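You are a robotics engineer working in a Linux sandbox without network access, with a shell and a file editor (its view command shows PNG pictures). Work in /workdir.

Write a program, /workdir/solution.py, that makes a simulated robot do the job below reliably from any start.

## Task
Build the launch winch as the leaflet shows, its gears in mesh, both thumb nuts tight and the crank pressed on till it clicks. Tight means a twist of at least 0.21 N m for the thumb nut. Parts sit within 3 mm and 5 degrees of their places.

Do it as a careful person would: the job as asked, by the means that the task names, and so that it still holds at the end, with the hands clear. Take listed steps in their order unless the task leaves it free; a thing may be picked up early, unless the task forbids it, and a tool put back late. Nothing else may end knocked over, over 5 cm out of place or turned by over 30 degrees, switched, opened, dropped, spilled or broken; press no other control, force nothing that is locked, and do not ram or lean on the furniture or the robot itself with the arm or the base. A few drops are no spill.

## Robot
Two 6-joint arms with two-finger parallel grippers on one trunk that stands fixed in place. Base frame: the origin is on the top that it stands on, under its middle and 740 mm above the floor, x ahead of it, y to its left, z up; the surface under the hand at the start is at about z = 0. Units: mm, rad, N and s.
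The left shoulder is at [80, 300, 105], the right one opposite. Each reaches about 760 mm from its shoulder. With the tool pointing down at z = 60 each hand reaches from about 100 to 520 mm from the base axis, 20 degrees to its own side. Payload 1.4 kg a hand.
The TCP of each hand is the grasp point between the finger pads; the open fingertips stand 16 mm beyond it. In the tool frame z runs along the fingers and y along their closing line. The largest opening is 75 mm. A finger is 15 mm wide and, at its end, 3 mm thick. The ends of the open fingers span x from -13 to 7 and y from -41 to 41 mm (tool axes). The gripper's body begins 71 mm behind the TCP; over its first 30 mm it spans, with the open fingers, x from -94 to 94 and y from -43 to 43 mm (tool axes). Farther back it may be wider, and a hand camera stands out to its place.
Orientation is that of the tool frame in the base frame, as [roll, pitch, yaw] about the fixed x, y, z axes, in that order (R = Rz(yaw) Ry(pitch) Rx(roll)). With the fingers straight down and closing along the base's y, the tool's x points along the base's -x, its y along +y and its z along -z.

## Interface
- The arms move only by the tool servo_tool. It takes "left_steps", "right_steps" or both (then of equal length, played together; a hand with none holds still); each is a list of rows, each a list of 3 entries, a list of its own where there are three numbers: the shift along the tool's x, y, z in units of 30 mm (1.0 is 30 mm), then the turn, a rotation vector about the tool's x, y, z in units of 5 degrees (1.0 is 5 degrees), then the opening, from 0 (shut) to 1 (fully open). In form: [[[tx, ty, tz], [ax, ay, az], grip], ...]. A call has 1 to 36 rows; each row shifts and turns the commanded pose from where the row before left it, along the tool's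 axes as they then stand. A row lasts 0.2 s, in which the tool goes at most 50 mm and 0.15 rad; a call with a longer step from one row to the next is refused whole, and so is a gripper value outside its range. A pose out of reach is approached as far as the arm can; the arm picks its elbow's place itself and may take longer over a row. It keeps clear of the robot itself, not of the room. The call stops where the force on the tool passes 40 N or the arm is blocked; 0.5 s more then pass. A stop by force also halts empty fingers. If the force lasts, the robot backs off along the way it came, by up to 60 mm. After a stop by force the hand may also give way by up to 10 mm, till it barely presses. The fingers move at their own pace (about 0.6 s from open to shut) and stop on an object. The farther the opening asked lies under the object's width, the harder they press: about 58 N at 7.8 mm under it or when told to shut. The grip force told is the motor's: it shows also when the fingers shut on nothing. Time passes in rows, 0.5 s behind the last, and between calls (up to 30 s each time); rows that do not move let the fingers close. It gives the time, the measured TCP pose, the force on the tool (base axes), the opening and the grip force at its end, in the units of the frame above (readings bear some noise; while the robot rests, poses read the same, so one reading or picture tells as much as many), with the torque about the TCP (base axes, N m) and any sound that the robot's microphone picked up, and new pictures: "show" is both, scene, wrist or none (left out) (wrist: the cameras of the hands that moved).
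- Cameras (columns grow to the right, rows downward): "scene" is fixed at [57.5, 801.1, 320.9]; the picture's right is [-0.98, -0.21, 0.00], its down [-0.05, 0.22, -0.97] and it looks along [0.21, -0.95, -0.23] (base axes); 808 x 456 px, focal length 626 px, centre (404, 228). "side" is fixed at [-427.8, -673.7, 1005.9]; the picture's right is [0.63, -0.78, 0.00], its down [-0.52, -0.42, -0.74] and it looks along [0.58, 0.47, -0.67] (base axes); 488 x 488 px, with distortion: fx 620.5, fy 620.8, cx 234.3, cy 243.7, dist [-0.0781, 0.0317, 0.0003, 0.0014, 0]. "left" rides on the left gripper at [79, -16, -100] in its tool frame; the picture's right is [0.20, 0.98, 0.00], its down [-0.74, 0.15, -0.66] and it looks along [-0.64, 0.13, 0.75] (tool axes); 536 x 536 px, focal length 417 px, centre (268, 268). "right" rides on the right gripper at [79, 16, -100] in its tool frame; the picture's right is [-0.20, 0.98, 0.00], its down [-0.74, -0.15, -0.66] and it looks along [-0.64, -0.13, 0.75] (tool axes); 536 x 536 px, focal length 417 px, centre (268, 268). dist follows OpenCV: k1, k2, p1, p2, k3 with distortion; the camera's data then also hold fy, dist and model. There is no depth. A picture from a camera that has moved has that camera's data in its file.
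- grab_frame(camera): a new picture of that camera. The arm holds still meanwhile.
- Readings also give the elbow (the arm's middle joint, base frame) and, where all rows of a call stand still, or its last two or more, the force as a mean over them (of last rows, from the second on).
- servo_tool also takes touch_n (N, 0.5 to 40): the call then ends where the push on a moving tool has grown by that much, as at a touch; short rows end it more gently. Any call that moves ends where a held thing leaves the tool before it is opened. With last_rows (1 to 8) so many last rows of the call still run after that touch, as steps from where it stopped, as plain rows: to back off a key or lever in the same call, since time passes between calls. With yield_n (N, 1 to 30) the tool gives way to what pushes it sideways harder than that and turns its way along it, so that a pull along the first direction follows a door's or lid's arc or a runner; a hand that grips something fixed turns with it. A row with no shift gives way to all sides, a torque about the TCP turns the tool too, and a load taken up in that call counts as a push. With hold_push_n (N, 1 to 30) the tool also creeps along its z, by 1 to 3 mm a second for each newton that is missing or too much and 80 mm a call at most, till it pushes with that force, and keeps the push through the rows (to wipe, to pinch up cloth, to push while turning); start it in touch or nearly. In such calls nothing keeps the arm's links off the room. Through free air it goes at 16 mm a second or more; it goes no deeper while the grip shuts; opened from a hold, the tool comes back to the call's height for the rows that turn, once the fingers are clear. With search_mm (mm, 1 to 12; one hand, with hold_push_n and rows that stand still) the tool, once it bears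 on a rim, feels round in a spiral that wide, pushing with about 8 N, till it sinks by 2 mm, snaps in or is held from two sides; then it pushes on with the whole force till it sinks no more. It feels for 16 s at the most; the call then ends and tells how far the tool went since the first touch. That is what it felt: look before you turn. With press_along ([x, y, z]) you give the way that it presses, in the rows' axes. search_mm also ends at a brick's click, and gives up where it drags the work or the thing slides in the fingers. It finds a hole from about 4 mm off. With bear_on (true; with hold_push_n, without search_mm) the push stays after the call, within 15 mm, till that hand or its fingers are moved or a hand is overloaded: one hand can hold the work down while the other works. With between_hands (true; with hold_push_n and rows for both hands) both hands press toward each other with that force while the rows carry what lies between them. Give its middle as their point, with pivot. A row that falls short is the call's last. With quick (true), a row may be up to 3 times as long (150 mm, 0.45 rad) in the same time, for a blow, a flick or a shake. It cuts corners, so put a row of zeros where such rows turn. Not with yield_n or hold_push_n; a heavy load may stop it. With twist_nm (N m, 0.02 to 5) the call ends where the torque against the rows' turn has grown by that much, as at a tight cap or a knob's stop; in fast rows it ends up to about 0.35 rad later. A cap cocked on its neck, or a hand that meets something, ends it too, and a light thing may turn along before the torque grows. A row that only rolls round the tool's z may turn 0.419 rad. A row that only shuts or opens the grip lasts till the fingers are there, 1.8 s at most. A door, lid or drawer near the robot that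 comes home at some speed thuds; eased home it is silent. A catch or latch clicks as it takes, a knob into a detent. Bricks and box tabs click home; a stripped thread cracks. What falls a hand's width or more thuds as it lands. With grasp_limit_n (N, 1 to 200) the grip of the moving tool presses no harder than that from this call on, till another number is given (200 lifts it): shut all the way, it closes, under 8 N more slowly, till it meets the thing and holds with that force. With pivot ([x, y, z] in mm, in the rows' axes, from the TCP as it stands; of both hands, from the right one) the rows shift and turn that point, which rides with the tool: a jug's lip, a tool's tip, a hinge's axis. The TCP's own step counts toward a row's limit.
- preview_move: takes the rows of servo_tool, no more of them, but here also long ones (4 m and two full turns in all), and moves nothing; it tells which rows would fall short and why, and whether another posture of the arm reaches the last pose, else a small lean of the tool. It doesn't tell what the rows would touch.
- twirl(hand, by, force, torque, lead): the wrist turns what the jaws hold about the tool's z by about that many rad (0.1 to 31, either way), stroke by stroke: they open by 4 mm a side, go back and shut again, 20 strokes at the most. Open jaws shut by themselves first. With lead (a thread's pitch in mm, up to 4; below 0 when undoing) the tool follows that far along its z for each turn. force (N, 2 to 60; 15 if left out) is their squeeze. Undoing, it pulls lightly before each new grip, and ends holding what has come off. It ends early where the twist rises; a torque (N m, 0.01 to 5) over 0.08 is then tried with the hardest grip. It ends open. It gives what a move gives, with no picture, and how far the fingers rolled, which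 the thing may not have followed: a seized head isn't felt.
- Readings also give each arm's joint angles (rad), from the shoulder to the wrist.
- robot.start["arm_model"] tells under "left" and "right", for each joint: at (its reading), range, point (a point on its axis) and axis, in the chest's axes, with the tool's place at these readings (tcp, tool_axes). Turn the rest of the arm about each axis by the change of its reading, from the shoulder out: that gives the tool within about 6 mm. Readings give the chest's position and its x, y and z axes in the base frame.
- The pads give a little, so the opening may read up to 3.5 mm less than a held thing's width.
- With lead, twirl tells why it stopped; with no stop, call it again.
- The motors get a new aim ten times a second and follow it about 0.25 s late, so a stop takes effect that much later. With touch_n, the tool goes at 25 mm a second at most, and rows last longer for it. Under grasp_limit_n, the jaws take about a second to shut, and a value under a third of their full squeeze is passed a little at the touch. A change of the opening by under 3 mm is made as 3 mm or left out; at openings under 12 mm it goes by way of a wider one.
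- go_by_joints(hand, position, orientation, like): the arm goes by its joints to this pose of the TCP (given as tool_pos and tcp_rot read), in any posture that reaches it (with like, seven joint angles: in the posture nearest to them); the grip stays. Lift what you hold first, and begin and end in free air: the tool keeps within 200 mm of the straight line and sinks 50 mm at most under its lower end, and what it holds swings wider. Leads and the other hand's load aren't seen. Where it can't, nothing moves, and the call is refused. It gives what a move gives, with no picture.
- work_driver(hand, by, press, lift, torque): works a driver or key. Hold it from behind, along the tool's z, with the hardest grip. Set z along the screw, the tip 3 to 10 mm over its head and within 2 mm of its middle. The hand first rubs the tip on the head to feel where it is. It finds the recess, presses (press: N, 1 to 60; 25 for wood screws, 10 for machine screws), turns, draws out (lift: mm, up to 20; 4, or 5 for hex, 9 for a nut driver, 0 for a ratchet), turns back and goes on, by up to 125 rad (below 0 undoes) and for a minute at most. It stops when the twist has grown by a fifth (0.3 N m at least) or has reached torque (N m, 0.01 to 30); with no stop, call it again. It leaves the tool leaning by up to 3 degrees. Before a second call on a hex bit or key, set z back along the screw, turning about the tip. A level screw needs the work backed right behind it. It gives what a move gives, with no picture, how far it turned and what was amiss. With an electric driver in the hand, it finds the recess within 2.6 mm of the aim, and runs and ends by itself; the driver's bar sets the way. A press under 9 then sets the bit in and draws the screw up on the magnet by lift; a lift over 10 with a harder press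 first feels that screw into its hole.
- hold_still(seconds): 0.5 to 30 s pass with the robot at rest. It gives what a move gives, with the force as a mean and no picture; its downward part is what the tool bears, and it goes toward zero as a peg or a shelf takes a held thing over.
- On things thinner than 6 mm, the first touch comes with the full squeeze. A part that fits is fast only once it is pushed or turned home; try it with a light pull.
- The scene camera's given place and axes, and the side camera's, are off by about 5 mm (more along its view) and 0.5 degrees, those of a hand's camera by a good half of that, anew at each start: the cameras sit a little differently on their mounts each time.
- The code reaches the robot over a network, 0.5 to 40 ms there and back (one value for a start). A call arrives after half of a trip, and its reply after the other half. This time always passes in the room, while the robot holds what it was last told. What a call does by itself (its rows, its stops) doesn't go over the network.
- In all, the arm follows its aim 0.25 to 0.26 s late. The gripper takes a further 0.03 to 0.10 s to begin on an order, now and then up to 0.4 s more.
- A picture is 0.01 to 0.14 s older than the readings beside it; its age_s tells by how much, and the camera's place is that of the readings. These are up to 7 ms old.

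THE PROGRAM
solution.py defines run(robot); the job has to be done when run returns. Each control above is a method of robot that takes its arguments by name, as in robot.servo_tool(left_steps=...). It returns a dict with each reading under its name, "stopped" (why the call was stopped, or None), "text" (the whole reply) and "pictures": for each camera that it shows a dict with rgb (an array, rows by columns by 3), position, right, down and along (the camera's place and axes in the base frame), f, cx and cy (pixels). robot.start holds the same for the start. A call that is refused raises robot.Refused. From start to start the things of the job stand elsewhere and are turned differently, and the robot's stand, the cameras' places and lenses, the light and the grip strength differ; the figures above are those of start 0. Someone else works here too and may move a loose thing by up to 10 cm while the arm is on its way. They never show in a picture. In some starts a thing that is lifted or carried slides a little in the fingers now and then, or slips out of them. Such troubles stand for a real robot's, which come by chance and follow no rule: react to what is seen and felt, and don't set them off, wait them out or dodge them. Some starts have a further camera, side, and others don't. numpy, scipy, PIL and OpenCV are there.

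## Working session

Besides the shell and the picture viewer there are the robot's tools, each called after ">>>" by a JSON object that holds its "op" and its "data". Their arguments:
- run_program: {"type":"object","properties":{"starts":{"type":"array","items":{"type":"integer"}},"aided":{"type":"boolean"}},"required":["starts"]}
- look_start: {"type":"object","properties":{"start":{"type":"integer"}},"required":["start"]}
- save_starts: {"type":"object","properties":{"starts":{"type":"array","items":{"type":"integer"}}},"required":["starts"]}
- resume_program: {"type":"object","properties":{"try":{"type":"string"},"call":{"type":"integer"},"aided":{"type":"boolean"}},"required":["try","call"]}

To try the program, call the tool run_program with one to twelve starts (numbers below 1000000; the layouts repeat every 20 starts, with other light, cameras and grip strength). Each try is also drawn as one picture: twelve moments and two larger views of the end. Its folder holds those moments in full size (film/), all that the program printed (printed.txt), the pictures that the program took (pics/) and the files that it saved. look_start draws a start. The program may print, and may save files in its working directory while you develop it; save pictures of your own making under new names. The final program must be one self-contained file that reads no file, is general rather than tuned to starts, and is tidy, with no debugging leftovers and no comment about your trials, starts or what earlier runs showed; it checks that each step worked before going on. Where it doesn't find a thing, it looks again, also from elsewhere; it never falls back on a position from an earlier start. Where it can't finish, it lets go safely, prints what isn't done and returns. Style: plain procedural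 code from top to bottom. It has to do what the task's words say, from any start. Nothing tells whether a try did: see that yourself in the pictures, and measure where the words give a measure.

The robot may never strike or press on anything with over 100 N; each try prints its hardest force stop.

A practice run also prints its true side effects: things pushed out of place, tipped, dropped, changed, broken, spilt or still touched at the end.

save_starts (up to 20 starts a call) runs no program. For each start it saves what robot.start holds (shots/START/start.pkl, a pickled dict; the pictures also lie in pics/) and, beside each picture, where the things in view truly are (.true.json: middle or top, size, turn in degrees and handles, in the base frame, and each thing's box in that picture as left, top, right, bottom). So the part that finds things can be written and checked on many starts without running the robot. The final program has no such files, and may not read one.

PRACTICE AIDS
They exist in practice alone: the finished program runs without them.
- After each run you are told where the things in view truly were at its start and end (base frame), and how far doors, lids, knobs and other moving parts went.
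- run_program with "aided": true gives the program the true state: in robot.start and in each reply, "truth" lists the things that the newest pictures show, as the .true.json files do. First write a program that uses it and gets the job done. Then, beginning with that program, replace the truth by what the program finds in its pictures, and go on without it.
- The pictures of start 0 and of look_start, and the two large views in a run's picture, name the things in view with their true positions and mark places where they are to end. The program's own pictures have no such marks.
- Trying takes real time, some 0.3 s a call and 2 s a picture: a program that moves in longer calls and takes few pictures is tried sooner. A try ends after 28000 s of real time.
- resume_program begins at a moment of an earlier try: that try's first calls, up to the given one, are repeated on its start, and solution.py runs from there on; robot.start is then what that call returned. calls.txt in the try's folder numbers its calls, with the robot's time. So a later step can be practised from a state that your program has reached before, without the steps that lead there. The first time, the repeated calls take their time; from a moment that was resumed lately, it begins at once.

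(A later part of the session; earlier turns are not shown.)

```bash
cd /workdir && export OMP_NUM_THREADS=1 && python3 vw.py 018_start24 133,150,153,157,159,185 && ./tr 018_start24 185 210 130
```

```text
133 False []
150 True [('green gear', np.float64(0.89), '[1.6 252.7 7.9 | -0.0 -0.0 yaw -62.3]'), ('crank', np.float64(0.95), '[150.4 190.6 21.4 | 88.9 -0.6 yaw 89.6]'), ('pinion', np.float64(0.64), '[-65.4 209.3 8.3 | -0.0 0.0 yaw 14.4]')]
153 True []
157 True [('green gear', np.float64(0.89), '[1.6 252.7 7.9 | -0.0 -0.0 yaw -62.3]'), ('crank', np.float64(0.95), '[150.4 190.6 21.4 | 88.9 -0.6 yaw 89.6]'), ('pinion', np.float64(0.7), '[-66.5 194.0 7.7 | 0.1 0.1 yaw 5.5]')]
159 True [('green gear', np.float64(0.89), '[1.6 252.7 7.9 | -0.0 -0.0 yaw -62.3]')]
185 True [('bridge', np.float64(0.97), '[124.3 1.6 17.1 | 0.1 0.1 yaw -0.2]'), ('green gear', np.float64(0.78), '[1.2 253.1 7.9 | 0.0 -0.0 yaw -62.1]'), ('nut', np.float64(0.88), '[71.9 3.8 7.6 | 0.1 0.0 yaw 1.7]'), ('pinion', np.float64(0.6), '[-67.5 182.5 9.6 | 0.1 -0.0 yaw 5.6]')]
#185 look l pic 69 reg tool [-62.6 202.3 102.9 | -1.9 -6.9 yaw 76.5]
#185 plan pinion [-67.5 182.5 9.6 | 0.1 -0.0 yaw 5.6] left cost 1.3 lean 8
#186 glide err [1.17 0.67 0.58] 0.6deg F[0.2 1. 0.3] w29.6
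#187 feel 4 9 err [-0.02 -1.72 1.55] 0.7deg F[0.5 -0.9 0.8] w29.6
#188 feel 4 9 err [-0.77 0.85 -1.6 ] 0.2deg F[0.4 0.1 -0.7] w29.6
#189 feel 4 9 err [0.2 -0.76 0.61] 0.1deg F[-0.7 0.5 0.3] w29.6
#190 opening 0 F[-0.7 0.9 2.9] w14.5
#191 look l pic 70 reg held 0.27 [-66.7 182.9 9.2 | 0.1 -0.2 yaw 5.8]
#192 opening 22.8 F[-0.7 1. 0.2] w22.5
#193 opening 0 F[1.5 -0.9 1. ] w14.5
#194 look l pic 71 reg held 0.27 [-66.9 182.6 9.4 | 0.1 0.1 yaw 5.6]
#195 glide err [0.48 -1.55 -2.64] 0.4deg [-66.1 180.8 24.8 | -0.1 0.4 yaw 5.6] F[0.4 0.1 -1.2] w14.5
#196 glide err [-0.18 -0.1 0.71] 0.1deg [-66.3 180.7 47.5 | -0.1 0.4 yaw 5.6] F[1. -0.5 -2. ] w14.5
#197 follow l [-0.3 57.1 105.6 | 7.4 -2.6 yaw 160.3] miss 2.8 F[-2.8 1.4 -1.5] w14.5
#198 look l pic 72 reg held 0.27 [-2.5 57.8 52.8 | 0.6 0.0 yaw 89.8]
#199 feel 4 8 err [0.7 0.19 1.08] 0.4deg [0.5 57.0 41.7 | 0.2 0.2 yaw 90.2] F[0.4 -0.7 0.9] w14.5
#200 look l pic 73 reg held 0.26 [0.5 56.7 41.6 | 0.2 0.2 yaw 90.0]
#201 feel 4 8 err [0.54 0.09 -1.23] 0.2deg [0.5 57.1 33.4 | 0.1 0.0 yaw 89.8] F[0.3 -0.6 0.1] w14.5
#202 look l pic 74 reg held 0.24 [1.0 57.4 33.0 | 0.1 -0.0 yaw 90.0]
#203 feel 4 8 err [-0.85 0.45 -0.41] 0.3deg [-0.6 57.8 30.7 | 0.0 -0.3 yaw 90.0] F[2.1 -1.4 0.8] w14.5
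#204 look l pic 75 reg held 0.27 [0.8 58.8 30.5 | -0.1 -0.3 yaw 90.2]
#205 feel 4 8 err [-0.08 0.17 0.3 ] 0.3deg [0.2 57.8 30.4 | -0.1 -0.3 yaw 90.2] F[0.1 0.7 -0.1] w14.5
#206 look l pic 76 reg held 0.26 [0.2 58.0 30.5 | -0.1 -0.3 yaw 90.3]
#207 feel 4 8 err [0.65 0.11 -0.05] 0.1deg [0.8 57.4 29.6 | -0.1 -0.1 yaw 90.3] F[-1.2 -0.1 0.2] w14.5
#208 look l pic 77 reg held 0.23 [0.8 57.1 29.8 | -0.2 -0.1 yaw 90.2]
#208 ! engage the pinion is not to be seen in the fingers
#208 ! set_in the pinion is not to be seen in the fingers
#208 ! do_step the pinion is not to be seen in the fingers
#208 Traceback (most recent call last):
```

View /workdir/v/a.png

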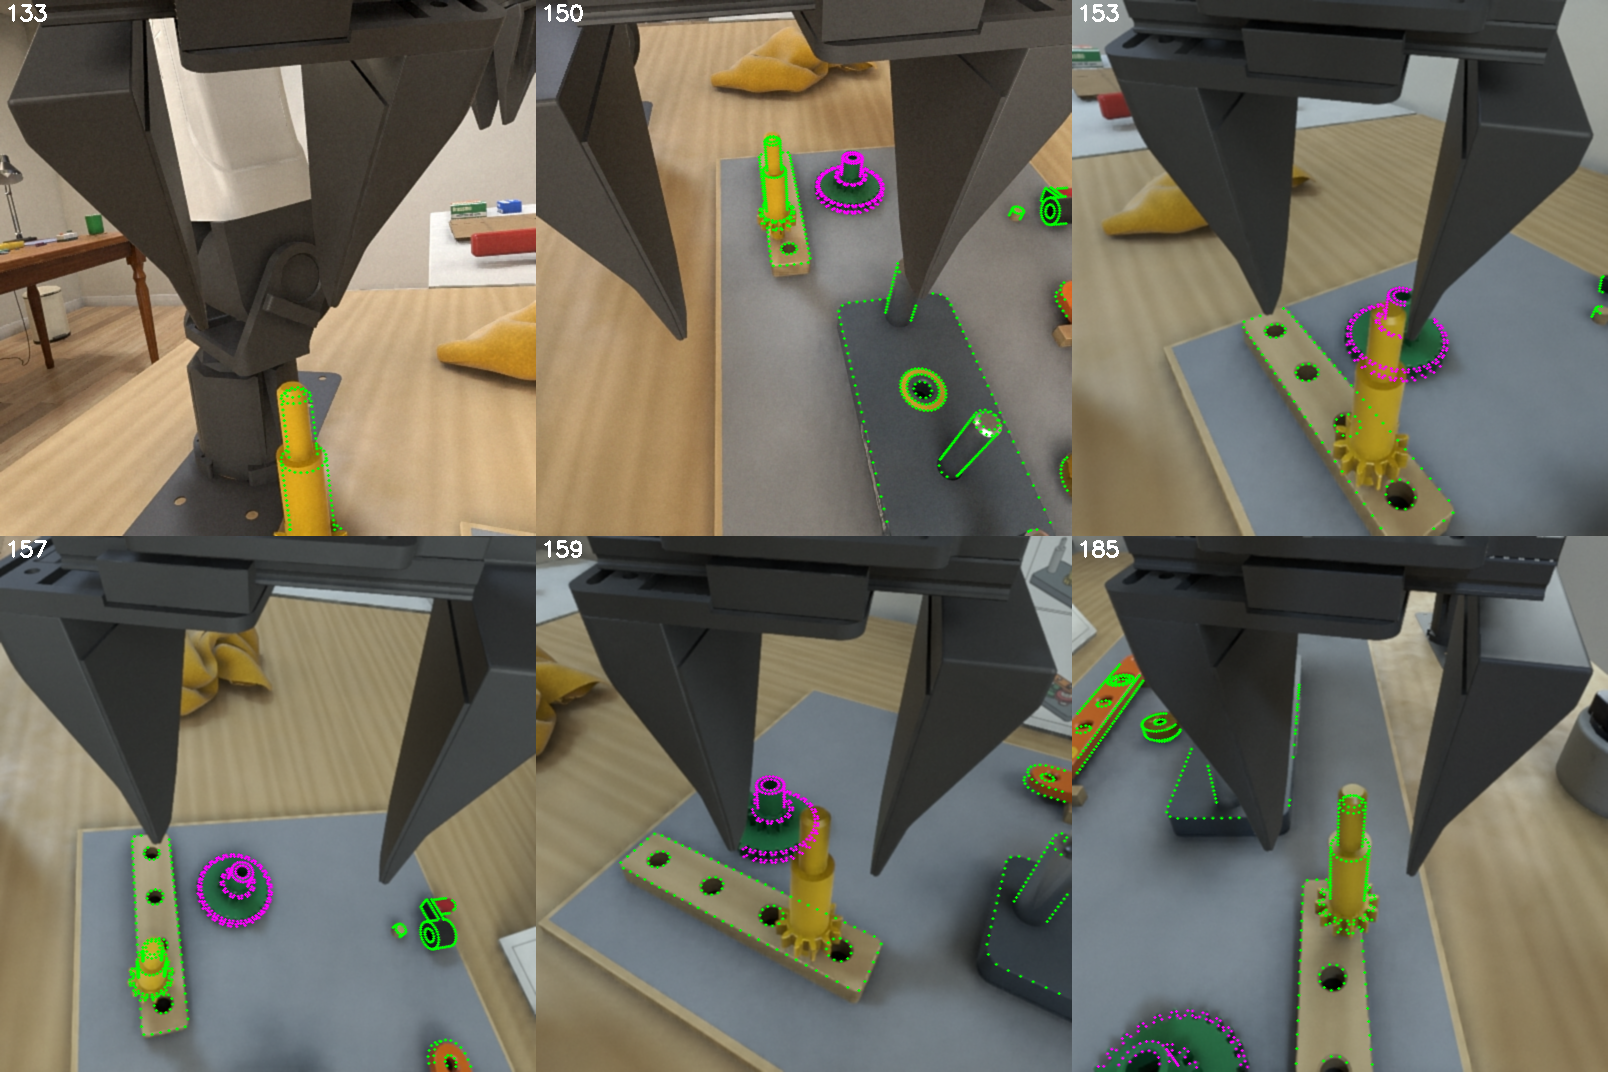

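```bash
cd /workdir && ./tr 018_start21 595 735 140 | grep -v "feel\|glide\|follow" | head -90; grep -n "crank" runs/018_start21/trace.txt | head -3
```

```text
#595 === STEP crank 57.0
#595 plan crank [165.1 123.2 21.4 | 59.0 31.0 yaw 121.2] None
#595 plan crank [165.1 123.2 21.4 | 59.0 31.0 yaw 121.2] None
#595 plan crank [165.1 123.2 21.4 | 59.0 31.0 yaw 121.2] None
#595 plan crank [165.1 123.2 21.4 | 59.0 31.0 yaw 121.2] None
#595 plan crank [165.1 123.2 21.4 | 59.0 31.0 yaw 121.2] None
#595 plan crank [165.1 123.2 21.4 | 59.0 31.0 yaw 121.2] None
#595 plan crank [165.1 123.2 21.4 | 59.0 31.0 yaw 121.2] None
#595 plan crank [165.1 123.2 21.4 | 59.0 31.0 yaw 121.2] None
#595 plan crank [165.1 123.2 21.4 | 59.0 31.0 yaw 121.2] None
#595 plan crank [165.1 123.2 21.4 | 59.0 31.0 yaw 121.2] None
#595 plan crank [165.1 123.2 21.4 | 59.0 31.0 yaw 121.2] None
#595 plan crank [165.1 123.2 21.4 | 59.0 31.0 yaw 121.2] None
#595 plan crank [165.1 123.2 21.4 | 59.0 31.0 yaw 121.2] None
#595 plan crank [165.1 123.2 21.4 | 59.0 31.0 yaw 121.2] None
#595 plan crank [165.1 123.2 21.4 | 59.0 31.0 yaw 121.2] None
#595 plan crank [165.1 123.2 21.4 | 59.0 31.0 yaw 121.2] None
#595 plan crank [165.1 123.2 21.4 | 59.0 31.0 yaw 121.2] None
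#595 plan crank [165.1 123.2 21.4 | 59.0 31.0 yaw 121.2] None
#595 plan crank [165.1 123.2 21.4 | 59.0 31.0 yaw 121.2] None
#595 plan crank [165.1 123.2 21.4 | 59.0 31.0 yaw 121.2] right cost 5.6 lean 13
#595 plan crank [165.1 123.2 21.4 | 59.0 31.0 yaw 121.2] None
#595 plan crank [165.1 123.2 21.4 | 59.0 31.0 yaw 121.2] right cost 4.9 lean 13
#595 plan crank [165.1 123.2 21.4 | 59.0 31.0 yaw 121.2] None
#595 plan crank [165.1 123.2 21.4 | 59.0 31.0 yaw 121.2] right cost 5.1 lean 13
#595 plan crank [165.1 123.2 21.4 | 59.0 31.0 yaw 121.2] None
#595 plan crank [165.1 123.2 21.4 | 59.0 31.0 yaw 121.2] right cost 5.6 lean 13
#595 plan crank [165.1 123.2 21.4 | 59.0 31.0 yaw 121.2] None
#595 plan crank [165.1 123.2 21.4 | 59.0 31.0 yaw 121.2] right cost 5.6 lean 13
#595 plan crank [165.1 123.2 21.4 | 59.0 31.0 yaw 121.2] None
#595 plan crank [165.1 123.2 21.4 | 59.0 31.0 yaw 121.2] right cost 5.6 lean 13
#595 plan crank [165.1 123.2 21.4 | 59.0 31.0 yaw 121.2] None
#595 relay ('right', '10.4', '[-62.7 -211.9 20.8 | 65.5 -24.5 yaw 65.7]')
#597 look r pic 160 reg tool [181.8 152.0 67.6 | 10.9 8.3 yaw -149.7]
#597 plan crank [164.4 124.9 19.9 | 59.3 30.6 yaw 121.0] right cost 5.3 lean 12
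#602 opening 0 F[-0.2 -0.8 0.1] w11.6
#603 look r pic 161 NOREG held 0.79 [163.7 126.7 21.2 | 59.8 30.1 yaw 120.6]
#607 look r pic 162 NOREG held 0.82 [-64.4 -211.7 47.9 | 65.6 -24.3 yaw 66.2]
#611 opening 19.8 F[-1.2 0.4 0.2] w19.5
#613 look r pic 163 reg tool [-28.6 -204.2 68.2 | 13.2 -3.7 yaw 155.4]
#613 plan crank [-64.9 -211.1 23.0 | 65.8 -24.2 yaw 66.1] right cost 26.6 lean -11
#613 plan crank [-64.9 -211.1 23.0 | 65.8 -24.2 yaw 66.1] None
#613 plan crank [-64.9 -211.1 23.0 | 65.8 -24.2 yaw 66.1] right cost 7.0 lean -27
#613 plan crank [-64.9 -211.1 23.0 | 65.8 -24.2 yaw 66.1] None
#613 plan crank [-64.9 -211.1 23.0 | 65.8 -24.2 yaw 66.1] right cost 6.8 lean -27
#613 relay ('right', '5.4', '[-48.4 -220.0 10.3 | 10.0 0.0 yaw 0.1]')
#615 look r pic 164 reg tool [-24.0 -206.4 66.0 | -23.7 10.8 yaw 156.1]
#615 plan crank [-63.8 -211.8 23.3 | 66.0 -23.7 yaw 67.0] right cost 7.4 lean -30
#619 ! pick_up the fingers met something over the part
#619 ! set_in the fingers met something over the part
#619 ! do_step the fingers met something over the part
#621 plan crank [-63.8 -211.8 23.3 | 66.0 -23.7 yaw 67.0] right cost 29.5 lean -6
#621 plan crank [-63.8 -211.8 23.3 | 66.0 -23.7 yaw 67.0] None
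#621 plan crank [-63.8 -211.8 23.3 | 66.0 -23.7 yaw 67.0] right cost 11.4 lean -30
#621 plan crank [-63.8 -211.8 23.3 | 66.0 -23.7 yaw 67.0] None
#621 plan crank [-63.8 -211.8 23.3 | 66.0 -23.7 yaw 67.0] right cost 11.3 lean -30
#621 relay ('right', '7.9', '[-8.4 -180.0 10.3 | 10.0 0.0 yaw 0.1]')
#623 look r pic 165 reg tool [-25.6 -204.7 70.3 | -26.7 13.7 yaw 157.3]
#623 plan crank [-65.0 -211.3 22.6 | 65.9 -24.1 yaw 66.0] right cost 10.0 lean -26
#630 opening 0 F[1.8 -1.9 1. ] w11.7
#631 look r pic 166 reg held 0.80 [-65.8 -212.2 24.1 | 66.3 -23.6 yaw 66.7]
#635 look r pic 167 reg held 0.82 [-13.0 -179.7 37.6 | 9.3 4.3 yaw 118.2]
#639 opening 19.8 F[-1.6 0.9 -0.5] w19.6
#641 look r pic 168 reg tool [-21.4 -166.1 84.8 | 31.6 39.3 yaw -138.1]
#643 look r pic 169 reg tool [39.5 -136.3 213.2 | 16.0 0.4 yaw 76.7]
#645 look r pic 170 reg tool [23.6 -48.6 211.1 | 14.1 5.6 yaw 95.3]
#645 plan crank [7.1 -150.5 21.6 | -43.1 46.8 yaw -136.4] None
#647 look r pic 171 reg tool [-35.0 -152.9 79.8 | 16.1 9.0 yaw -150.8]
#647 plan crank [-22.7 -177.6 24.7 | 53.7 36.0 yaw 127.1] None
#647 plan crank [-22.7 -177.6 24.7 | 53.7 36.0 yaw 127.1] None
#647 plan crank [-22.7 -177.6 24.7 | 53.7 36.0 yaw 127.1] None
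#647 plan crank [-22.7 -177.6 24.7 | 53.7 36.0 yaw 127.1] None
#647 plan crank [-22.7 -177.6 24.7 | 53.7 36.0 yaw 127.1] None
#647 plan crank [-22.7 -177.6 24.7 | 53.7 36.0 yaw 127.1] None
#647 plan crank [-22.7 -177.6 24.7 | 53.7 36.0 yaw 127.1] None
#647 plan crank [-22.7 -177.6 24.7 | 53.7 36.0 yaw 127.1] None
#647 plan crank [-22.7 -177.6 24.7 | 53.7 36.0 yaw 127.1] None
#647 plan crank [-22.7 -177.6 24.7 | 53.7 36.0 yaw 127.1] None
#647 plan crank [-22.7 -177.6 24.7 | 53.7 36.0 yaw 127.1] None
#647 plan crank [-22.7 -177.6 24.7 | 53.7 36.0 yaw 127.1] None
#647 plan crank [-22.7 -177.6 24.7 | 53.7 36.0 yaw 127.1] None
#647 plan crank [-22.7 -177.6 24.7 | 53.7 36.0 yaw 127.1] None
#647 plan crank [-22.7 -177.6 24.7 | 53.7 36.0 yaw 127.1] None
#647 plan crank [-22.7 -177.6 24.7 | 53.7 36.0 yaw 127.1] None
#647 plan crank [-22.7 -177.6 24.7 | 53.7 36.0 yaw 127.1] None
#647 plan crank [-22.7 -177.6 24.7 | 53.7 36.0 yaw 127.1] right cost 4.0 lean 6
#647 plan crank [-22.7 -177.6 24.7 | 53.7 36.0 yaw 127.1] right cost 6.3 lean 10
#647 plan crank [-22.7 -177.6 24.7 | 53.7 36.0 yaw 127.1] right cost 5.0 lean 6
#647 plan crank [-22.7 -177.6 24.7 | 53.7 36.0 yaw 127.1] right cost 4.9 lean 6
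#647 relay ('right', '18.5', '[-7.7 -248.9 23.1 | -62.6 27.1 yaw -116.2]')
38:#34 crank 0.99 [165.1 123.5 21.5 | 59.0 30.9 yaw 121.3]
46:#34 crank 0.59 [47.6 -159.9 21.0 | 32.6 56.9 yaw -31.2]
697:#595 === STEP crank 57.0
```

```bash
cd /workdir && export OMP_NUM_THREADS=1 && python3 vw.py 018_start21 635,641,643,645,647,649
```

```text
635 held 0.82 [-13.0 -179.7 37.6 | 9.3 4.3 yaw 118.2]
641 True []
643 True []
645 True [('crank', np.float64(0.68), '[7.1 -150.5 21.6 | -43.1 46.8 yaw -136.4]')]
647 True [('crank', np.float64(0.59), '[-22.7 -177.6 24.7 | 53.7 36.0 yaw 127.1]')]
649 True []
```

View /workdir/v/a.png

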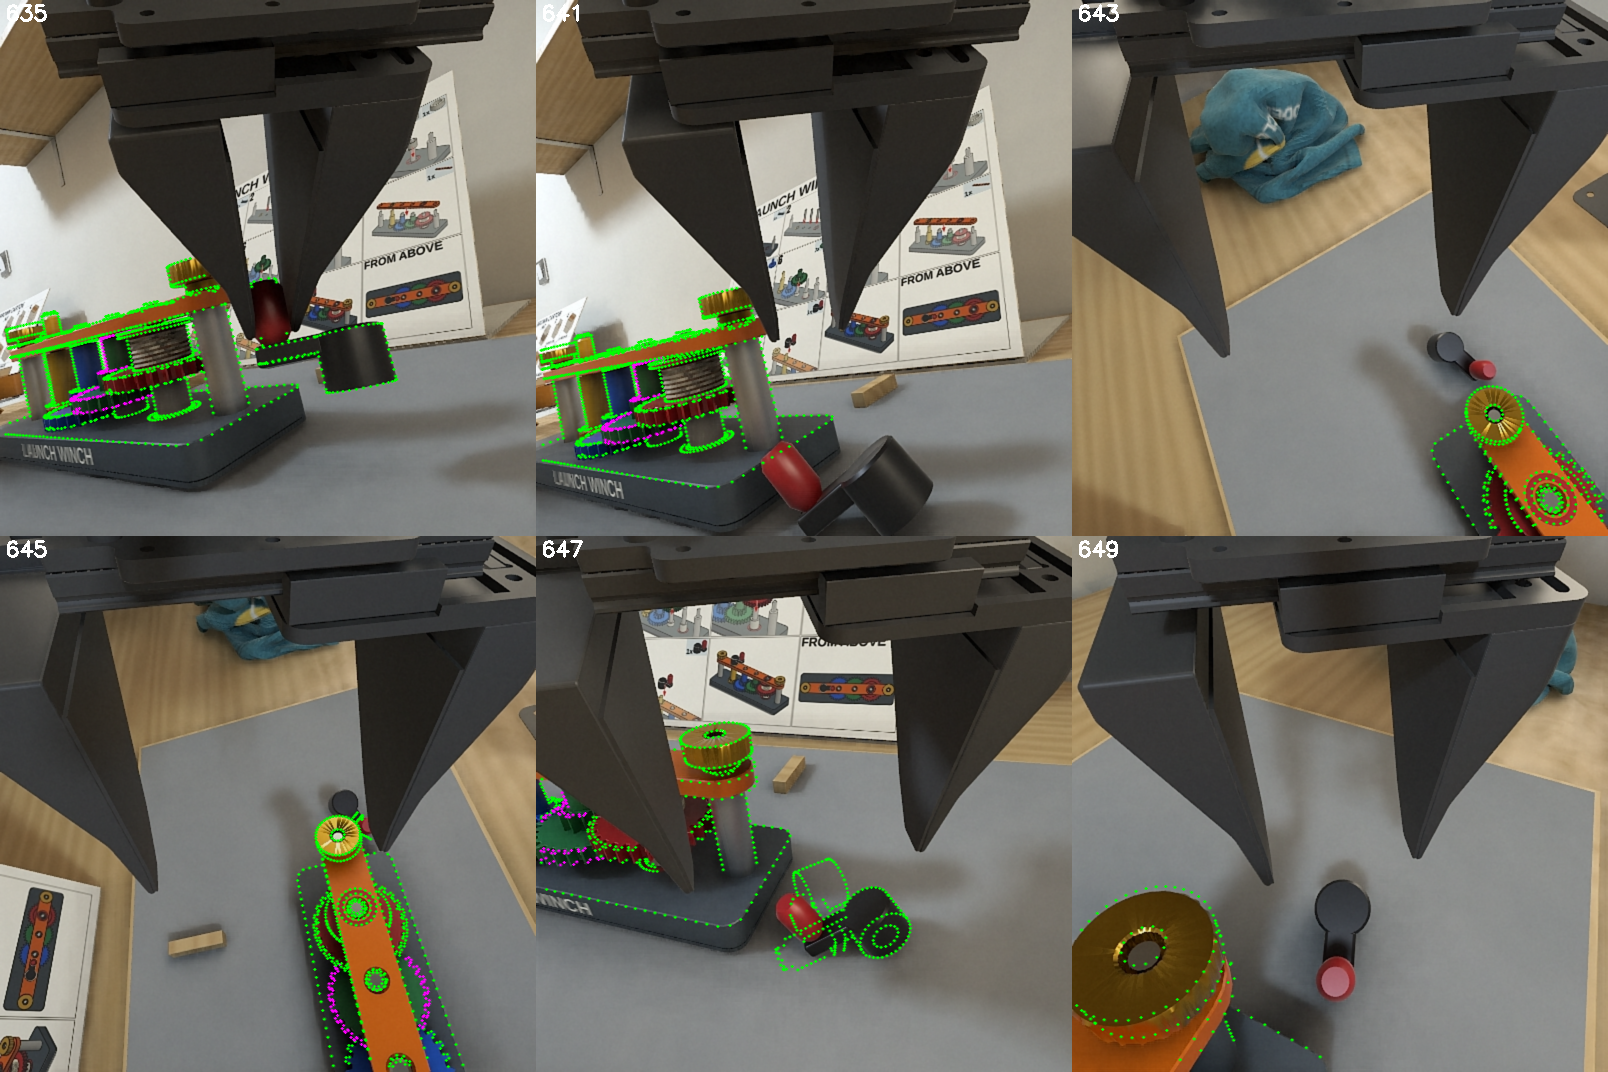

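```bash
cd /workdir && for r in runs/01[5678]_start*; do [ -f $r/trace.txt ] && awk -v r=$(basename $r) '/=== STEP/{s=$4" "$5} /! do_step/{sub(/.*do_step /,""); print r, "|", s, "|", substr($0,1,70)}' $r/trace.txt; done | uniq -c | cut -c1-150
```

```text
      1 017_start22 | axle -63.0 | the arm was stopped: stopped in row 15 (right hand): the held thing le
      1 017_start33 | nut -105.0 | the nut is not to be seen on its stud
      1 017_start39 | axle 17.0 | the axle is not where it was
      2 017_start39 | short spacer | the short spacer is not where it was
      1 017_start39 | nut -105.0 | the nut is not to be seen on its stud
      1 017_start39 | crank 57.0 | the crank does not go home
      1 017_start39 | crank 57.0 | the crank does not go in
      1 017_start39 | crank 57.0 | the crank is not where it was
      1 017_start39 | crank 57.0 | the crank has not stayed in its place
      1 017_start39 | crank 57.0 | the crank is not where it was
      1 017_start39 | crank 57.0 | the crank does not go in
      1 018_start21 | crank 57.0 | the fingers met something over the part
      6 018_start21 | crank 57.0 | the crank is not where it was
      1 018_start21 | crank 57.0 | no crank is to be found
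      1 018_start24 | pinion 57.0 | the pinion is not where it was
      1 018_start24 | pinion 57.0 | the arm was stopped: stopped in row 11 (right hand): the held thing le
      5 018_start24 | pinion 57.0 | the pinion is not where it was
      1 018_start24 | pinion 57.0 | the pinion is not to be seen in the fingers
      1 018_start26 | nut -105.0 | the arm was stopped: stopped in row 5 (left hand): the held thing left
      1 018_start27 | short spacer | the arm was stopped: stopped in row 10 (right hand): the held thing le
      1 018_start27 | tall spacer | the arm was stopped: stopped in row 17 (right hand): the held thing le
      1 018_start27 | bridge 0 | the bridge is not where it was
      1 018_start27 | nut -105.0 | the nut does not go in
      1 018_start27 | crank 57.0 | the crank cannot be taken as it lies
      1 018_start31 | blue gear | the blue gear does not go home
      1 018_start35 | pinion 57.0 | the arm was stopped: stopped in row 5 (left hand): the held thing left
      1 018_start35 | green gear | the green gear is not in the fingers
      1 018_start35 | nut 105.0 | the arm was stopped: stopped in row 5 (left hand): the held thing left
```

```bash
cd /workdir && for r in runs/01[56]_start*; do [ -f $r/trace.txt ] && awk -v r=$(basename $r) '/=== STEP/{s=$4" "$5} /  ! /{ if ($1!=l) {l=$1; sub(/.*  ! /,""); print r, "|", s, "|", substr($0,1,80)}}' $r/trace.txt; done | uniq -c | cut -c1-150; grep -n "  ! do_step" runs/018_start{27,31,35}/trace.txt | cut -c1-130; cat ed.py
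```

```text
      1 015_start10 | pinion 57.0 | follow the arm was stopped: stopped in row 9 (left hand): the arm was blocked (a
      3 015_start10 | pinion 57.0 | follow the arm fell short
      1 015_start14 | nut 105.0 | follow the arm was stopped: stopped in row 6 (right hand): the held thing left t
      1 015_start17 | axle -23.0 | follow the arm was stopped: stopped in row 10 (right hand): the held thing left 
      4 015_start17 | axle -63.0 | set_in no axle is to be found
      1 015_start19 | short spacer | bring the short spacer cannot be set down as it is held
      1 015_start19 | short spacer | pick_up the short spacer is not where it was
      2 015_start19 | bridge 0 | set_in the bridge cannot be taken as it lies
      1 015_start3 | short spacer | bring the short spacer cannot be set down as it is held
      1 015_start3 | short spacer | recover there is no room to set the short spacer down
      4 015_start4 | pinion 57.0 | follow the arm fell short
      1 015_start5 | short spacer | pick_up the short spacer cannot be taken as it lies
      1 015_start8 | short spacer | pick_up the short spacer is not in the fingers
runs/018_start27/trace.txt:223:#162   ! do_step the arm was stopped: stopped in row 10 (right hand): the held thing left the tool;
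runs/018_start27/trace.txt:284:#205   ! do_step the arm was stopped: stopped in row 17 (right hand): the held thing left the tool;
runs/018_start27/trace.txt:522:#386   ! do_step the bridge is not where it was
runs/018_start27/trace.txt:818:#684   ! do_step the nut does not go in
runs/018_start27/trace.txt:1003:#871   ! do_step the crank cannot be taken as it lies
runs/018_start31/trace.txt:371:#288   ! do_step the blue gear does not go home
runs/018_start35/trace.txt:180:#129   ! do_step the arm was stopped: stopped in row 5 (left hand): the held thing left the tool; t
runs/018_start35/trace.txt:353:#257   ! do_step the green gear is not in the fingers
runs/018_start35/trace.txt:501:#372   ! do_step the arm was stopped: stopped in row 5 (left hand): the held thing left the tool; t
def sub(f,a,b,n=1):
    f='/workdir/'+(f if '.' in f else [g for g in __import__('glob').glob('src/%s_*.py'%f)][0])
    s=open(f).read(); assert a in s,(f,a); open(f,'w').write(s.replace(a,b,n))
def redef(f,name,new):
    "replace a top-level function"
    import re,glob
    f='/workdir/'+(f if '.' in f else glob.glob('src/%s_*.py'%f)[0]);s=open(f).read()
    m=re.search(r'^def %s\(.*?(?=\n\n\n|\n*\Z)'%name,s,re.S|re.M);assert m,(f,name)
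    s=s[:m.start()]+new.strip('\n')+s[m.end():] if new else s[:m.start()]+s[m.end():].lstrip('\n')
    open(f,'w').write(s.rstrip('\n')+'\n')
```

```bash
cd /workdir && ./tr 018_start31 250 292 135; ./tr 018_start35 245 262 135
```

```text
#250 feel 4 8 err [0.47 -2.87 0.37] 0.7deg [0.3 13.7 97.0 | 0.3 0.6 yaw 12.7] F[1.4 1.3 0.5] w14.0
#251 look r pic 94 reg held 0.76 [0.3 13.8 95.0 | 0.2 0.5 yaw 12.8]
#252 feel 4 8 err [-0.17 -0.34 1.98] 0.6deg [-0.1 16.5 92.6 | -0.1 0.3 yaw 13.1] F[1.1 0.2 0.1] w14.0
#253 look r pic 95 reg held 0.79 [0.1 16.5 92.4 | -0.3 0.3 yaw 13.0]
#254 feel 4 8 err [0.73 -0.93 -1.4 ] 0.4deg [1.0 15.8 85.7 | -0.3 0.3 yaw 12.9] F[-0.3 2.2 0.4] w14.0
#255 look r pic 96 reg held 0.77 [0.0 16.2 85.2 | -0.2 0.3 yaw 13.0]
#256 feel 4 8 err [0.54 -0.84 -1.13] 0.3deg [0.6 15.8 85.0 | -0.1 0.3 yaw 12.9] F[-0.6 -0.4 -0.8] w14.0
#257 look r pic 97 reg held 0.79 [0.4 16.7 86.0 | -0.1 0.2 yaw 12.9]
#258 feel 1.5 6 err [0.3 -0.68 0.08] 0.2deg [0.6 16.0 75.7 | -0.0 0.2 yaw 12.8] F[0.1 0.9 -0.2] w14.0
#259 look r pic 98 reg held 0.76 [0.6 16.1 75.5 | -0.1 0.2 yaw 12.9]
#260 feel 4 12 err [-0.64 -0.12 2.21] 0.2deg [0.0 16.2 39.8 | -0.1 -0.0 yaw 12.9] F[-0.3 -0.3 0.2] w14.0
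#261 feel 1.5 7 TOUCH err [0.48 -0.45 5.07] 0.4deg [0.3 15.9 28.7 | 0.2 -0.2 yaw 12.7] F[-1.4 -1.9 -1. ] w14.0
#262 look r pic 99 reg held 0.88 [0.8 16.2 28.7 | -0.4 -0.1 yaw 12.6]
#263 glide err [0.1 0.1 -1.71] 0.0deg [0.9 16.3 29.0 | -0.4 -0.1 yaw 12.6] F[-2.2 -1.4 -2.1] w14.0
#264 wiggle None [1.0 16.3 29.1 | -0.3 0.0 yaw 11.7] F[0.1 0.6 -0.2] w14.0
#265 feel 1.5 7 TOUCH err [-0.02 -0.32 5.02] 0.2deg [1.0 16.0 28.6 | -0.3 -0.1 yaw 11.9] F[-1.7 -0.9 0.4] w14.0
#266 look r pic 100 reg held 0.90 [0.8 16.3 28.6 | -0.3 -0.0 yaw 12.0]
#267 glide err [0.39 -0.18 -1.28] 0.1deg [1.2 16.0 29.3 | -0.3 0.1 yaw 11.9] F[-0.6 -1.3 -0.9] w14.0
#268 wiggle None [0.8 16.2 28.8 | -0.3 0.0 yaw 11.5] F[0.6 1.9 2.2] w14.0
#269 feel 1.5 7 TOUCH err [0.77 -0.12 4.92] 0.3deg [1.5 16.1 28.5 | -0.1 -0.0 yaw 11.8] F[-0.6 -0.2 1. ] w14.0
#270 look r pic 101 reg held 0.91 [0.9 16.4 28.6 | -0.2 -0.1 yaw 11.8]
#271 glide err [0.09 -0.37 -0.97] 0.1deg [0.9 15.9 29.6 | -0.1 0.0 yaw 11.8] F[-0.2 -1.1 -0.4] w14.0
#272 wiggle None [0.0 16.6 29.1 | -0.0 0.2 yaw 11.7] F[0.8 1.9 1.3] w14.0
#273 feel 1.5 7 TOUCH err [0.48 -0.45 5.05] 0.4deg [0.7 16.3 28.7 | -0.3 -0.0 yaw 11.9] F[0.2 -0.9 3.4] w14.0
#274 look r pic 102 reg held 0.90 [0.8 16.3 28.5 | -0.4 -0.1 yaw 11.9]
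#275 glide err [-0. -0.09 -1.6 ] 0.0deg [0.8 16.2 28.9 | -0.4 -0.1 yaw 11.9] F[-0.3 0.6 0.1] w14.0
#276 wiggle None [0.1 16.5 28.9 | -0.1 -0.2 yaw 11.1] F[1. 2.5 0.4] w14.0
#277 feel 1.5 7 TOUCH err [0.19 -0.45 4.97] 0.6deg [0.4 16.2 28.6 | -0.3 -0.4 yaw 11.6] F[-0.5 -0.4 1.8] w14.0
#278 look r pic 103 reg held 0.88 [0.7 16.2 28.6 | -0.3 -0.4 yaw 11.5]
#279 glide err [0.74 -0.8 -1.7 ] 0.1deg [1.5 15.4 28.9 | -0.3 -0.4 yaw 11.4] F[-0.9 -1.2 -1.2] w14.0
#280 wiggle None [0.2 16.2 28.9 | 0.0 -0.4 yaw 10.6] F[0.6 1.5 -0.2] w14.0
#281 feel 1.5 7 TOUCH err [0.23 -0.13 4.98] 0.5deg [0.6 16.0 28.6 | -0.2 -0.4 yaw 11.1] F[-0.5 -1. 1.1] w14.0
#282 look r pic 104 reg held 0.86 [0.5 16.1 28.6 | -0.1 -0.5 yaw 11.2]
#283 glide err [0.1 -0.18 -1.38] 0.1deg [0.6 15.8 29.2 | -0.1 -0.4 yaw 11.3] F[-0.4 0.8 0.2] w14.0
#284 wiggle None [-0.2 16.1 29.0 | 0.0 -0.5 yaw 10.8] F[0.9 2.2 0. ] w14.0
#285 feel 1.5 7 TOUCH err [0.68 -0.35 5.04] 0.5deg [0.7 15.9 28.6 | -0.3 -0.7 yaw 11.0] F[0. 0. 3.] w14.0
#286 look r pic 105 reg held 0.88 [0.5 16.1 28.6 | -0.3 -0.7 yaw 11.1]
#287 glide err [0. 0.01 -1.6 ] 0.0deg [0.5 16.1 29.0 | -0.3 -0.7 yaw 11.1] F[0.3 -0.4 -0.4] w14.0
#288 wiggle None [-0.3 16.4 28.9 | -0.2 -0.7 yaw 10.4] F[1. 2. 2.5] w14.0
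#288 ! slide_home the blue gear does not go home
#288 ! set_in the blue gear does not go home
#288 ! do_step the blue gear does not go home
#245 feel 1.5 7 TOUCH err [-0.82 0.72 3.72] 0.3deg [-0.7 17.5 27.3 | 0.2 -0.2 yaw 5.0] F[-1.2 -1.3 0.6] w14.8
#246 look r pic 88 reg held 0.92 [0.5 16.8 27.0 | -0.3 -0.1 yaw 4.8]
#247 glide err [-0.01 -0.09 -0.89] 0.1deg [0.5 16.7 27.6 | -0.2 -0.1 yaw 4.8] F[-0.8 -1.3 -0.6] w14.8
#248 opening 23.0 F[0.3 0.7 -0.8] w22.6
#249 glide err [0.31 0.94 -1.49] 0.1deg F[1. 0.7 -2.1] w22.6
#250 look r pic 89 reg tool [-2.7 16.4 102.3 | 30.7 7.2 yaw -166.8]
#250 check blue gear True 0.88 [0.3 16.7 27.0 | -0.3 0.0 yaw 4.7]
#250 === STEP green gear -23.0
#250 plan green gear [47.0 231.7 7.4 | 0.0 0.0 yaw 78.6] right cost 2.8 lean 32
#251 follow r [43.2 230.6 81.8 | 30.6 8.2 yaw -164.3] miss 3.8 F[-1.3 -1.9 -0.5] w45.8
#252 look r pic 90 reg tool [42.4 228.1 84.7 | 30.4 8.2 yaw -163.9]
#252 plan green gear [46.2 232.7 8.2 | 0.0 0.1 yaw 78.3] right cost 2.8 lean 32
#253 glide err [-0.32 0.02 0.43] 0.3deg F[0.5 0.9 0.5] w29.6
#254 feel 4 9 err [-0.06 -0.13 -4.27] 0.8deg F[1.5 3.3 0.4] w29.6
#255 feel 4 9 err [-0.51 -0.34 -0.17] 0.2deg F[2. 3.5 0. ] w29.6
#256 feel 4 9 err [0.16 0.55 -0.3 ] 0.4deg F[1.1 3.5 0.7] w29.6
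#257 opening 0 F[-0.4 -2.3 -0.6] w21.6
#257 ! pick_up the green gear is not in the fingers
#257 ! set_in the green gear is not in the fingers
#257 ! do_step the green gear is not in the fingers
#258 opening 28.6 F[1.2 4. 0.2] w28.6
```

```bash
cd /workdir && ./tr 018_start27 378 392 135; ./tr 018_start27 600 640 135 | grep -v glide | head -50
```

```text
#378 feel 4 12 err [0.67 -2.11 1.41] 0.6deg [0.1 -63.6 57.0 | 0.1 0.2 yaw -94.5] F[0.2 0.2 0.9] w34.3
#379 feel 1.5 7 TOUCH err [0.4 0.03 2.02] 0.4deg [0.4 -63.7 43.6 | 0.4 0.4 yaw -94.3] F[-0.4 0.9 3. ] w34.3
#380 look r pic 135 reg held 0.83 [0.5 -63.2 43.8 | 0.3 0.3 yaw -94.1]
#381 glide err [0.19 -0.2 -1.2 ] 0.1deg [0.8 -63.4 44.1 | 0.3 0.2 yaw -94.1] F[-0.6 -0.3 -1.1] w34.3
#382 opening 45.2 F[-0.2 0.7 0.8] w45.3
#383 glide err [0.96 1. -1.01] 0.2deg F[-0.4 0. -0.5] w45.3
#384 look r pic 136 reg tool [1.2 -60.8 108.0 | 11.6 -21.1 yaw 119.5]
#384 check drum True 0.87 [0.5 -63.0 43.7 | 0.3 0.5 yaw -94.4]
#384 === STEP bridge 0
#384 plan bridge [123.4 -0.2 18.5 | 0.0 0.1 yaw -0.1] right cost 2.9 lean 8
#385 follow r [123.4 1.0 70.4 | -0.1 -8.1 yaw 89.9] miss 5.0 F[-0.3 0.1 -0.3] w56.4
#386 look r pic 137 reg tool [120.6 -0.2 74.6 | -0.2 -8.5 yaw 90.4]
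#386 ! pick_up the bridge is not where it was
#386 ! set_in the bridge is not where it was
#386 ! do_step the bridge is not where it was
#391 follow r [123.2 80.3 175.0 | 14.2 4.7 yaw 94.1] miss 3.2 F[0.9 0.2 0.3] w75.0
#392 look r pic 138 reg tool [122.7 76.3 175.0 | 13.7 4.5 yaw 94.1]
#392 plan bridge [123.7 0.2 17.9 | -0.0 0.1 yaw 0.1] right cost 2.9 lean 8
#600 look r pic 182 reg held 0.70 [-1.3 -104.5 98.5 | 0.4 -0.1 yaw -14.7]
#601 feel 4 8 err [-0.66 -0.02 0.27] 0.4deg [-0.2 -104.9 96.4 | 0.4 -0.1 yaw -14.8] F[0.2 -0.5 0.9] w25.1
#602 look r pic 183 reg held 0.68 [0.0 -104.8 96.4 | 0.4 -0.1 yaw -14.9]
#603 feel 4 8 err [0.04 -0.25 -0.26] 0.4deg [0.8 -105.2 95.3 | 0.5 -0.1 yaw -14.8] F[-0.7 0.7 -0.1] w25.1
#604 look r pic 184 reg held 0.65 [1.2 -105.1 94.9 | 0.4 -0.0 yaw -14.8]
#605 feel 1.5 6 TOUCH err [-0.82 0.79 3.33] 0.2deg [0.4 -104.2 90.9 | 0.4 -0.0 yaw -14.5] F[-0.7 0.1 2.5] w25.1
#606 look r pic 185 reg held 0.67 [0.8 -104.3 91.1 | 0.3 -0.0 yaw -14.7]
#608 look r pic 186 reg held 0.65 [1.2 -104.3 100.7 | 0.3 -0.0 yaw -14.5]
#609 feel 4 8 err [1.58 -0.32 0.7 ] 0.1deg [1.0 -104.3 101.3 | 0.1 0.1 yaw -14.5] F[1.1 0.2 0.2] w25.1
#610 look r pic 187 reg held 0.61 [1.0 -104.2 101.3 | 0.0 0.1 yaw -14.8]
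#611 feel 4 8 err [-3.86 1.23 1.07] 0.7deg [-4.2 -102.6 98.2 | 0.6 -0.2 yaw -14.7] F[1. 0.3 0.1] w25.1
#612 look r pic 188 reg held 0.67 [-4.3 -102.7 98.1 | 0.7 -0.2 yaw -14.7]
#613 feel 4 8 err [-0.64 0.17 -0.94] 0.1deg [-2.1 -103.4 95.2 | 0.2 0.0 yaw -14.6] F[0.1 -0.6 -0.4] w25.1
#614 look r pic 189 reg held 0.68 [-2.1 -103.3 95.1 | 0.0 0.0 yaw -14.7]
#615 feel 4 8 err [-0.81 0.53 -0.69] 0.1deg [-1.7 -103.2 94.9 | 0.0 0.0 yaw -14.6] F[-0.3 0.2 -0.4] w25.1
#616 look r pic 190 reg held 0.65 [-1.7 -103.4 95.0 | 0.0 0.0 yaw -14.5]
#617 feel 4 8 err [0.88 -0.58 0.7 ] 0.1deg [0.0 -104.3 95.8 | -0.0 -0.0 yaw -14.6] F[-1.1 0.7 -1.9] w25.1
#618 look r pic 191 reg held 0.66 [0.1 -104.0 95.9 | -0.0 -0.1 yaw -14.6]
#619 feel 1.5 6 TOUCH err [0.19 -0.18 3.22] 0.3deg [0.3 -104.3 90.8 | -0.3 0.0 yaw -14.6] F[-1.3 0.3 1. ] w25.1
#620 look r pic 192 reg held 0.66 [0.4 -104.1 90.9 | -0.3 0.0 yaw -14.6]
#622 look r pic 193 reg held 0.66 [1.4 -104.3 100.9 | -0.3 0.1 yaw -14.6]
#623 feel 4 8 err [0.17 0.42 0.15] 0.4deg [-0.4 -105.7 100.8 | -0.1 0.1 yaw -15.0] F[-0.2 0.8 -1.6] w25.1
#624 look r pic 194 reg held 0.66 [0.1 -104.8 100.8 | -0.1 -0.1 yaw -15.0]
#625 feel 4 8 err [-2.42 -0.03 0.71] 0.6deg [-3.0 -105.7 97.8 | 0.5 -0.2 yaw -15.1] F[0.8 -0.2 0.2] w25.1
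#626 look r pic 195 reg held 0.70 [-3.1 -105.9 97.8 | 0.5 -0.2 yaw -15.0]
#627 feel 4 8 err [-0.05 0.2 0. ] 0.5deg [-1.4 -105.8 96.1 | 0.6 -0.2 yaw -14.8] F[-0.3 -0.1 -0.4] w25.1
#628 look r pic 196 reg held 0.72 [-1.8 -106.2 96.0 | 0.7 -0.1 yaw -14.8]
#629 feel 4 8 err [-0.32 -0.2 -0.29] 0.2deg [-1.2 -106.3 95.3 | 0.0 0.1 yaw -14.8] F[1.4 -0.2 0. ] w25.1
#630 look r pic 197 reg held 0.71 [-1.1 -106.3 95.2 | 0.1 0.1 yaw -14.9]
#631 feel 1.5 6 TOUCH err [-0.72 -0.12 3.11] 0.2deg [-1.8 -106.4 90.7 | -0.1 0.1 yaw -15.0] F[-1.1 0.2 3.2] w25.1
#632 look r pic 198 reg held 0.69 [-1.5 -106.3 90.9 | -0.2 0.1 yaw -15.0]
#634 look r pic 199 reg held 0.66 [0.2 -106.9 101.4 | -0.5 0.1 yaw -14.8]
#635 feel 4 8 err [-0.34 0.15 0.67] 0.4deg [-0.3 -104.8 101.3 | -0.2 -0.0 yaw -14.4] F[0.2 0.5 -1.1] w25.1
#636 look r pic 200 reg held 0.62 [-0.4 -105.8 101.4 | -0.2 0.1 yaw -14.6]
#637 feel 4 8 err [-3.55 0.66 -0.32] 0.8deg [-3.9 -104.4 96.8 | 0.7 -0.0 yaw -14.8] F[-1. 0.2 -0.3] w25.1
#638 look r pic 201 reg held 0.67 [-3.8 -104.0 96.9 | 0.7 -0.1 yaw -14.9]
#639 feel 4 8 err [-0.68 -0.55 -0.03] 0.4deg [-1.8 -105.2 96.1 | 0.5 -0.2 yaw -15.0] F[0.2 0.6 -1.3] w25.1
#640 look r pic 202 reg held 0.68 [-1.5 -104.7 95.9 | 0.6 -0.2 yaw -14.9]
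```

```bash
cd /workdir && for r in runs/01[5678]_start*; do [ -f $r/trace.txt ] && awk -v r=$(basename $r) '/=== STEP/{s=$4; y=$5} s=="nut" && /feel 1.5 [67]/{f=1; t=($0~/TOUCH/)?"T":"-"} f&&/look/{f=0; match($0,/held [0-9.]+ \[[^|]*/); split(substr($0,RSTART,RLENGTH),a," "); o=o" "t a[5]} /MARK set_in/&&s=="nut"{o=o" /"} END{if(o)print r,o}' $r/trace.txt; done; ./tr 018_start27 684 730 135 | grep -v "glide\|feel 4"
```

```text
015_start13  T88.4 T88.3
015_start14  T87.8 -87.7
015_start2  T88.7 T88.7
015_start5  T88.4 T88.4
015_start8  T94.2 -89.2 -88.9
017_start22  T88.7 T88.8 / T88.4 -88.2 /
017_start33  T88.8 T88.7 / -89.0 T88.1 /
017_start39  T93.1 T88.1 T88.0 / T91.9 T92.0 T92.0 T92.1 T92.3 T87.5 T87.6 /
018_start21  -89.3 T87.8 / T87.5 T87.6 /
018_start26  T91.5 -88.0 T87.0 /
018_start27  -88.5 T88.7 / T91.2 T91.0 T91.1 T90.9 T90.9 T91.2 T91.1 T91.0 T91.0 -89.2 T88.6 /
018_start31  -88.5 T87.4 / T88.5 T88.5 /
018_start35  T89.2 T88.9 / T92.1 T92.2 T88.1 -87.7 /
018_start37  T89.0
#684 look r pic 224 reg held 0.63 [0.9 -105.7 101.1 | -0.6 0.1 yaw -14.8]
#684 ! engage the nut does not go in
#684 ! set_in the nut does not go in
#684 ! do_step the nut does not go in
#687 follow r [34.2 -180.9 50.0 | 3.9 6.7 yaw -120.4] miss 5.2 F[0. 0.7 0.5] w25.1
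#688 look r pic 225 reg held 0.65 [31.0 -178.6 35.6 | 0.7 0.1 yaw 45.2]
#690 feel 1.5 5 TOUCH err [-0.52 1.01 5.53] 0.2deg [31.1 -177.5 7.8 | 0.7 0.2 yaw 45.4] F[-1.6 1.1 2.7] w25.1
#692 opening 34.0 F[-0.4 -0.1 -0.5] w34.0
#694 look r pic 226 reg tool [31.8 -180.2 65.8 | 3.5 6.6 yaw -120.7]
#694 plan nut [29.9 -180.1 9.0 | 0.0 0.0 yaw 45.6] right cost 1.7 lean 8
#695 follow r [29.2 -181.2 67.8 | 4.1 6.8 yaw -121.3] miss 1.0 F[1.6 0.4 -0.8] w57.0
#696 look r pic 227 reg tool [30.4 -181.0 67.8 | 4.0 6.5 yaw -121.1]
#696 plan nut [29.8 -180.3 9.1 | 0.0 0.0 yaw 45.4] right cost 1.7 lean 8
#701 opening 0 F[1.2 -1.3 5.2] w25.1
#702 look r pic 228 reg held 0.76 [29.6 -179.9 9.3 | 0.1 0.9 yaw 45.3]
#705 follow r [-1.3 -104.3 134.9 | 7.6 -4.7 yaw 148.5] miss 2.3 F[0.2 -1.5 0.7] w25.1
#706 look r pic 229 reg held 0.74 [-1.2 -104.8 117.4 | 1.0 -0.7 yaw -44.5]
#708 look r pic 230 reg held 0.77 [-1.4 -104.6 106.0 | 0.3 0.2 yaw -44.7]
#710 look r pic 231 reg held 0.71 [0.8 -105.5 102.4 | -0.2 0.3 yaw -44.8]
#712 look r pic 232 reg held 0.73 [0.0 -105.9 95.7 | -0.1 0.1 yaw -45.2]
#714 look r pic 233 reg held 0.72 [0.0 -105.7 95.6 | -0.0 0.3 yaw -45.1]
#715 feel 1.5 6 err [-0.14 0.69 1.53] 0.2deg [-0.0 -104.9 89.1 | -0.1 0.1 yaw -45.2] F[0.6 -0.1 0.6] w25.1
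#716 look r pic 234 reg held 0.66 [0.3 -104.7 89.2 | -0.1 -0.0 yaw -44.8]
#717 feel 1.5 7 TOUCH err [0.09 0.31 2.88] 0.1deg [0.4 -104.4 88.5 | -0.2 0.0 yaw -44.8] F[-0.8 0.5 1.4] w25.1
#718 look r pic 235 reg held 0.72 [0.3 -104.2 88.6 | 0.2 -0.1 yaw -44.4]
#720 opening 34.0 F[0.1 -0.4 0.5] w34.0
#722 look r pic 236 reg tool [1.7 -104.7 132.4 | 8.4 -4.8 yaw 148.4]
#722 check nut True 0.75 [-0.0 -104.7 88.5 | 0.7 -0.0 yaw -43.8]
#723 follow r [0.0 -105.0 131.0 | 0.0 0.0 yaw 148.6] miss 1.6 F[-1.3 1.1 -0.5] w41.2
#724 look r pic 237 reg tool [-0.4 -104.7 131.6 | 0.3 -0.2 yaw 148.0]
#726 feel 3 8 err [0.09 -0.48 -0.19] 0.4deg F[0.1 -0.4 0.5] w41.2
#727 look r pic 238 reg tool [-0.5 -105.6 106.7 | -0.5 -0.0 yaw 148.8]
#727 check nut True 0.78 [0.0 -104.5 88.9 | 1.4 -0.1 yaw -44.2]
#728 opening 23.5 F[2.5 -1. 5.1] w25.5
#728 grip_nut [-0.2 -104.7 106.5 | -0.3 0.3 yaw 148.8] -0.02
#730 opening 41.0 F[-0.8 -0.3 1.2] w40.7
```

```bash
cd /workdir && export OMP_NUM_THREADS=1 && python3 vw.py 018_start27 604,606,632,386 500
```

```text
604 held 0.65 [1.2 -105.1 94.9 | 0.4 -0.0 yaw -14.8]
606 held 0.67 [0.8 -104.3 91.1 | 0.3 -0.0 yaw -14.7]
632 held 0.69 [-1.5 -106.3 90.9 | -0.2 0.1 yaw -15.0]
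386 True []
```

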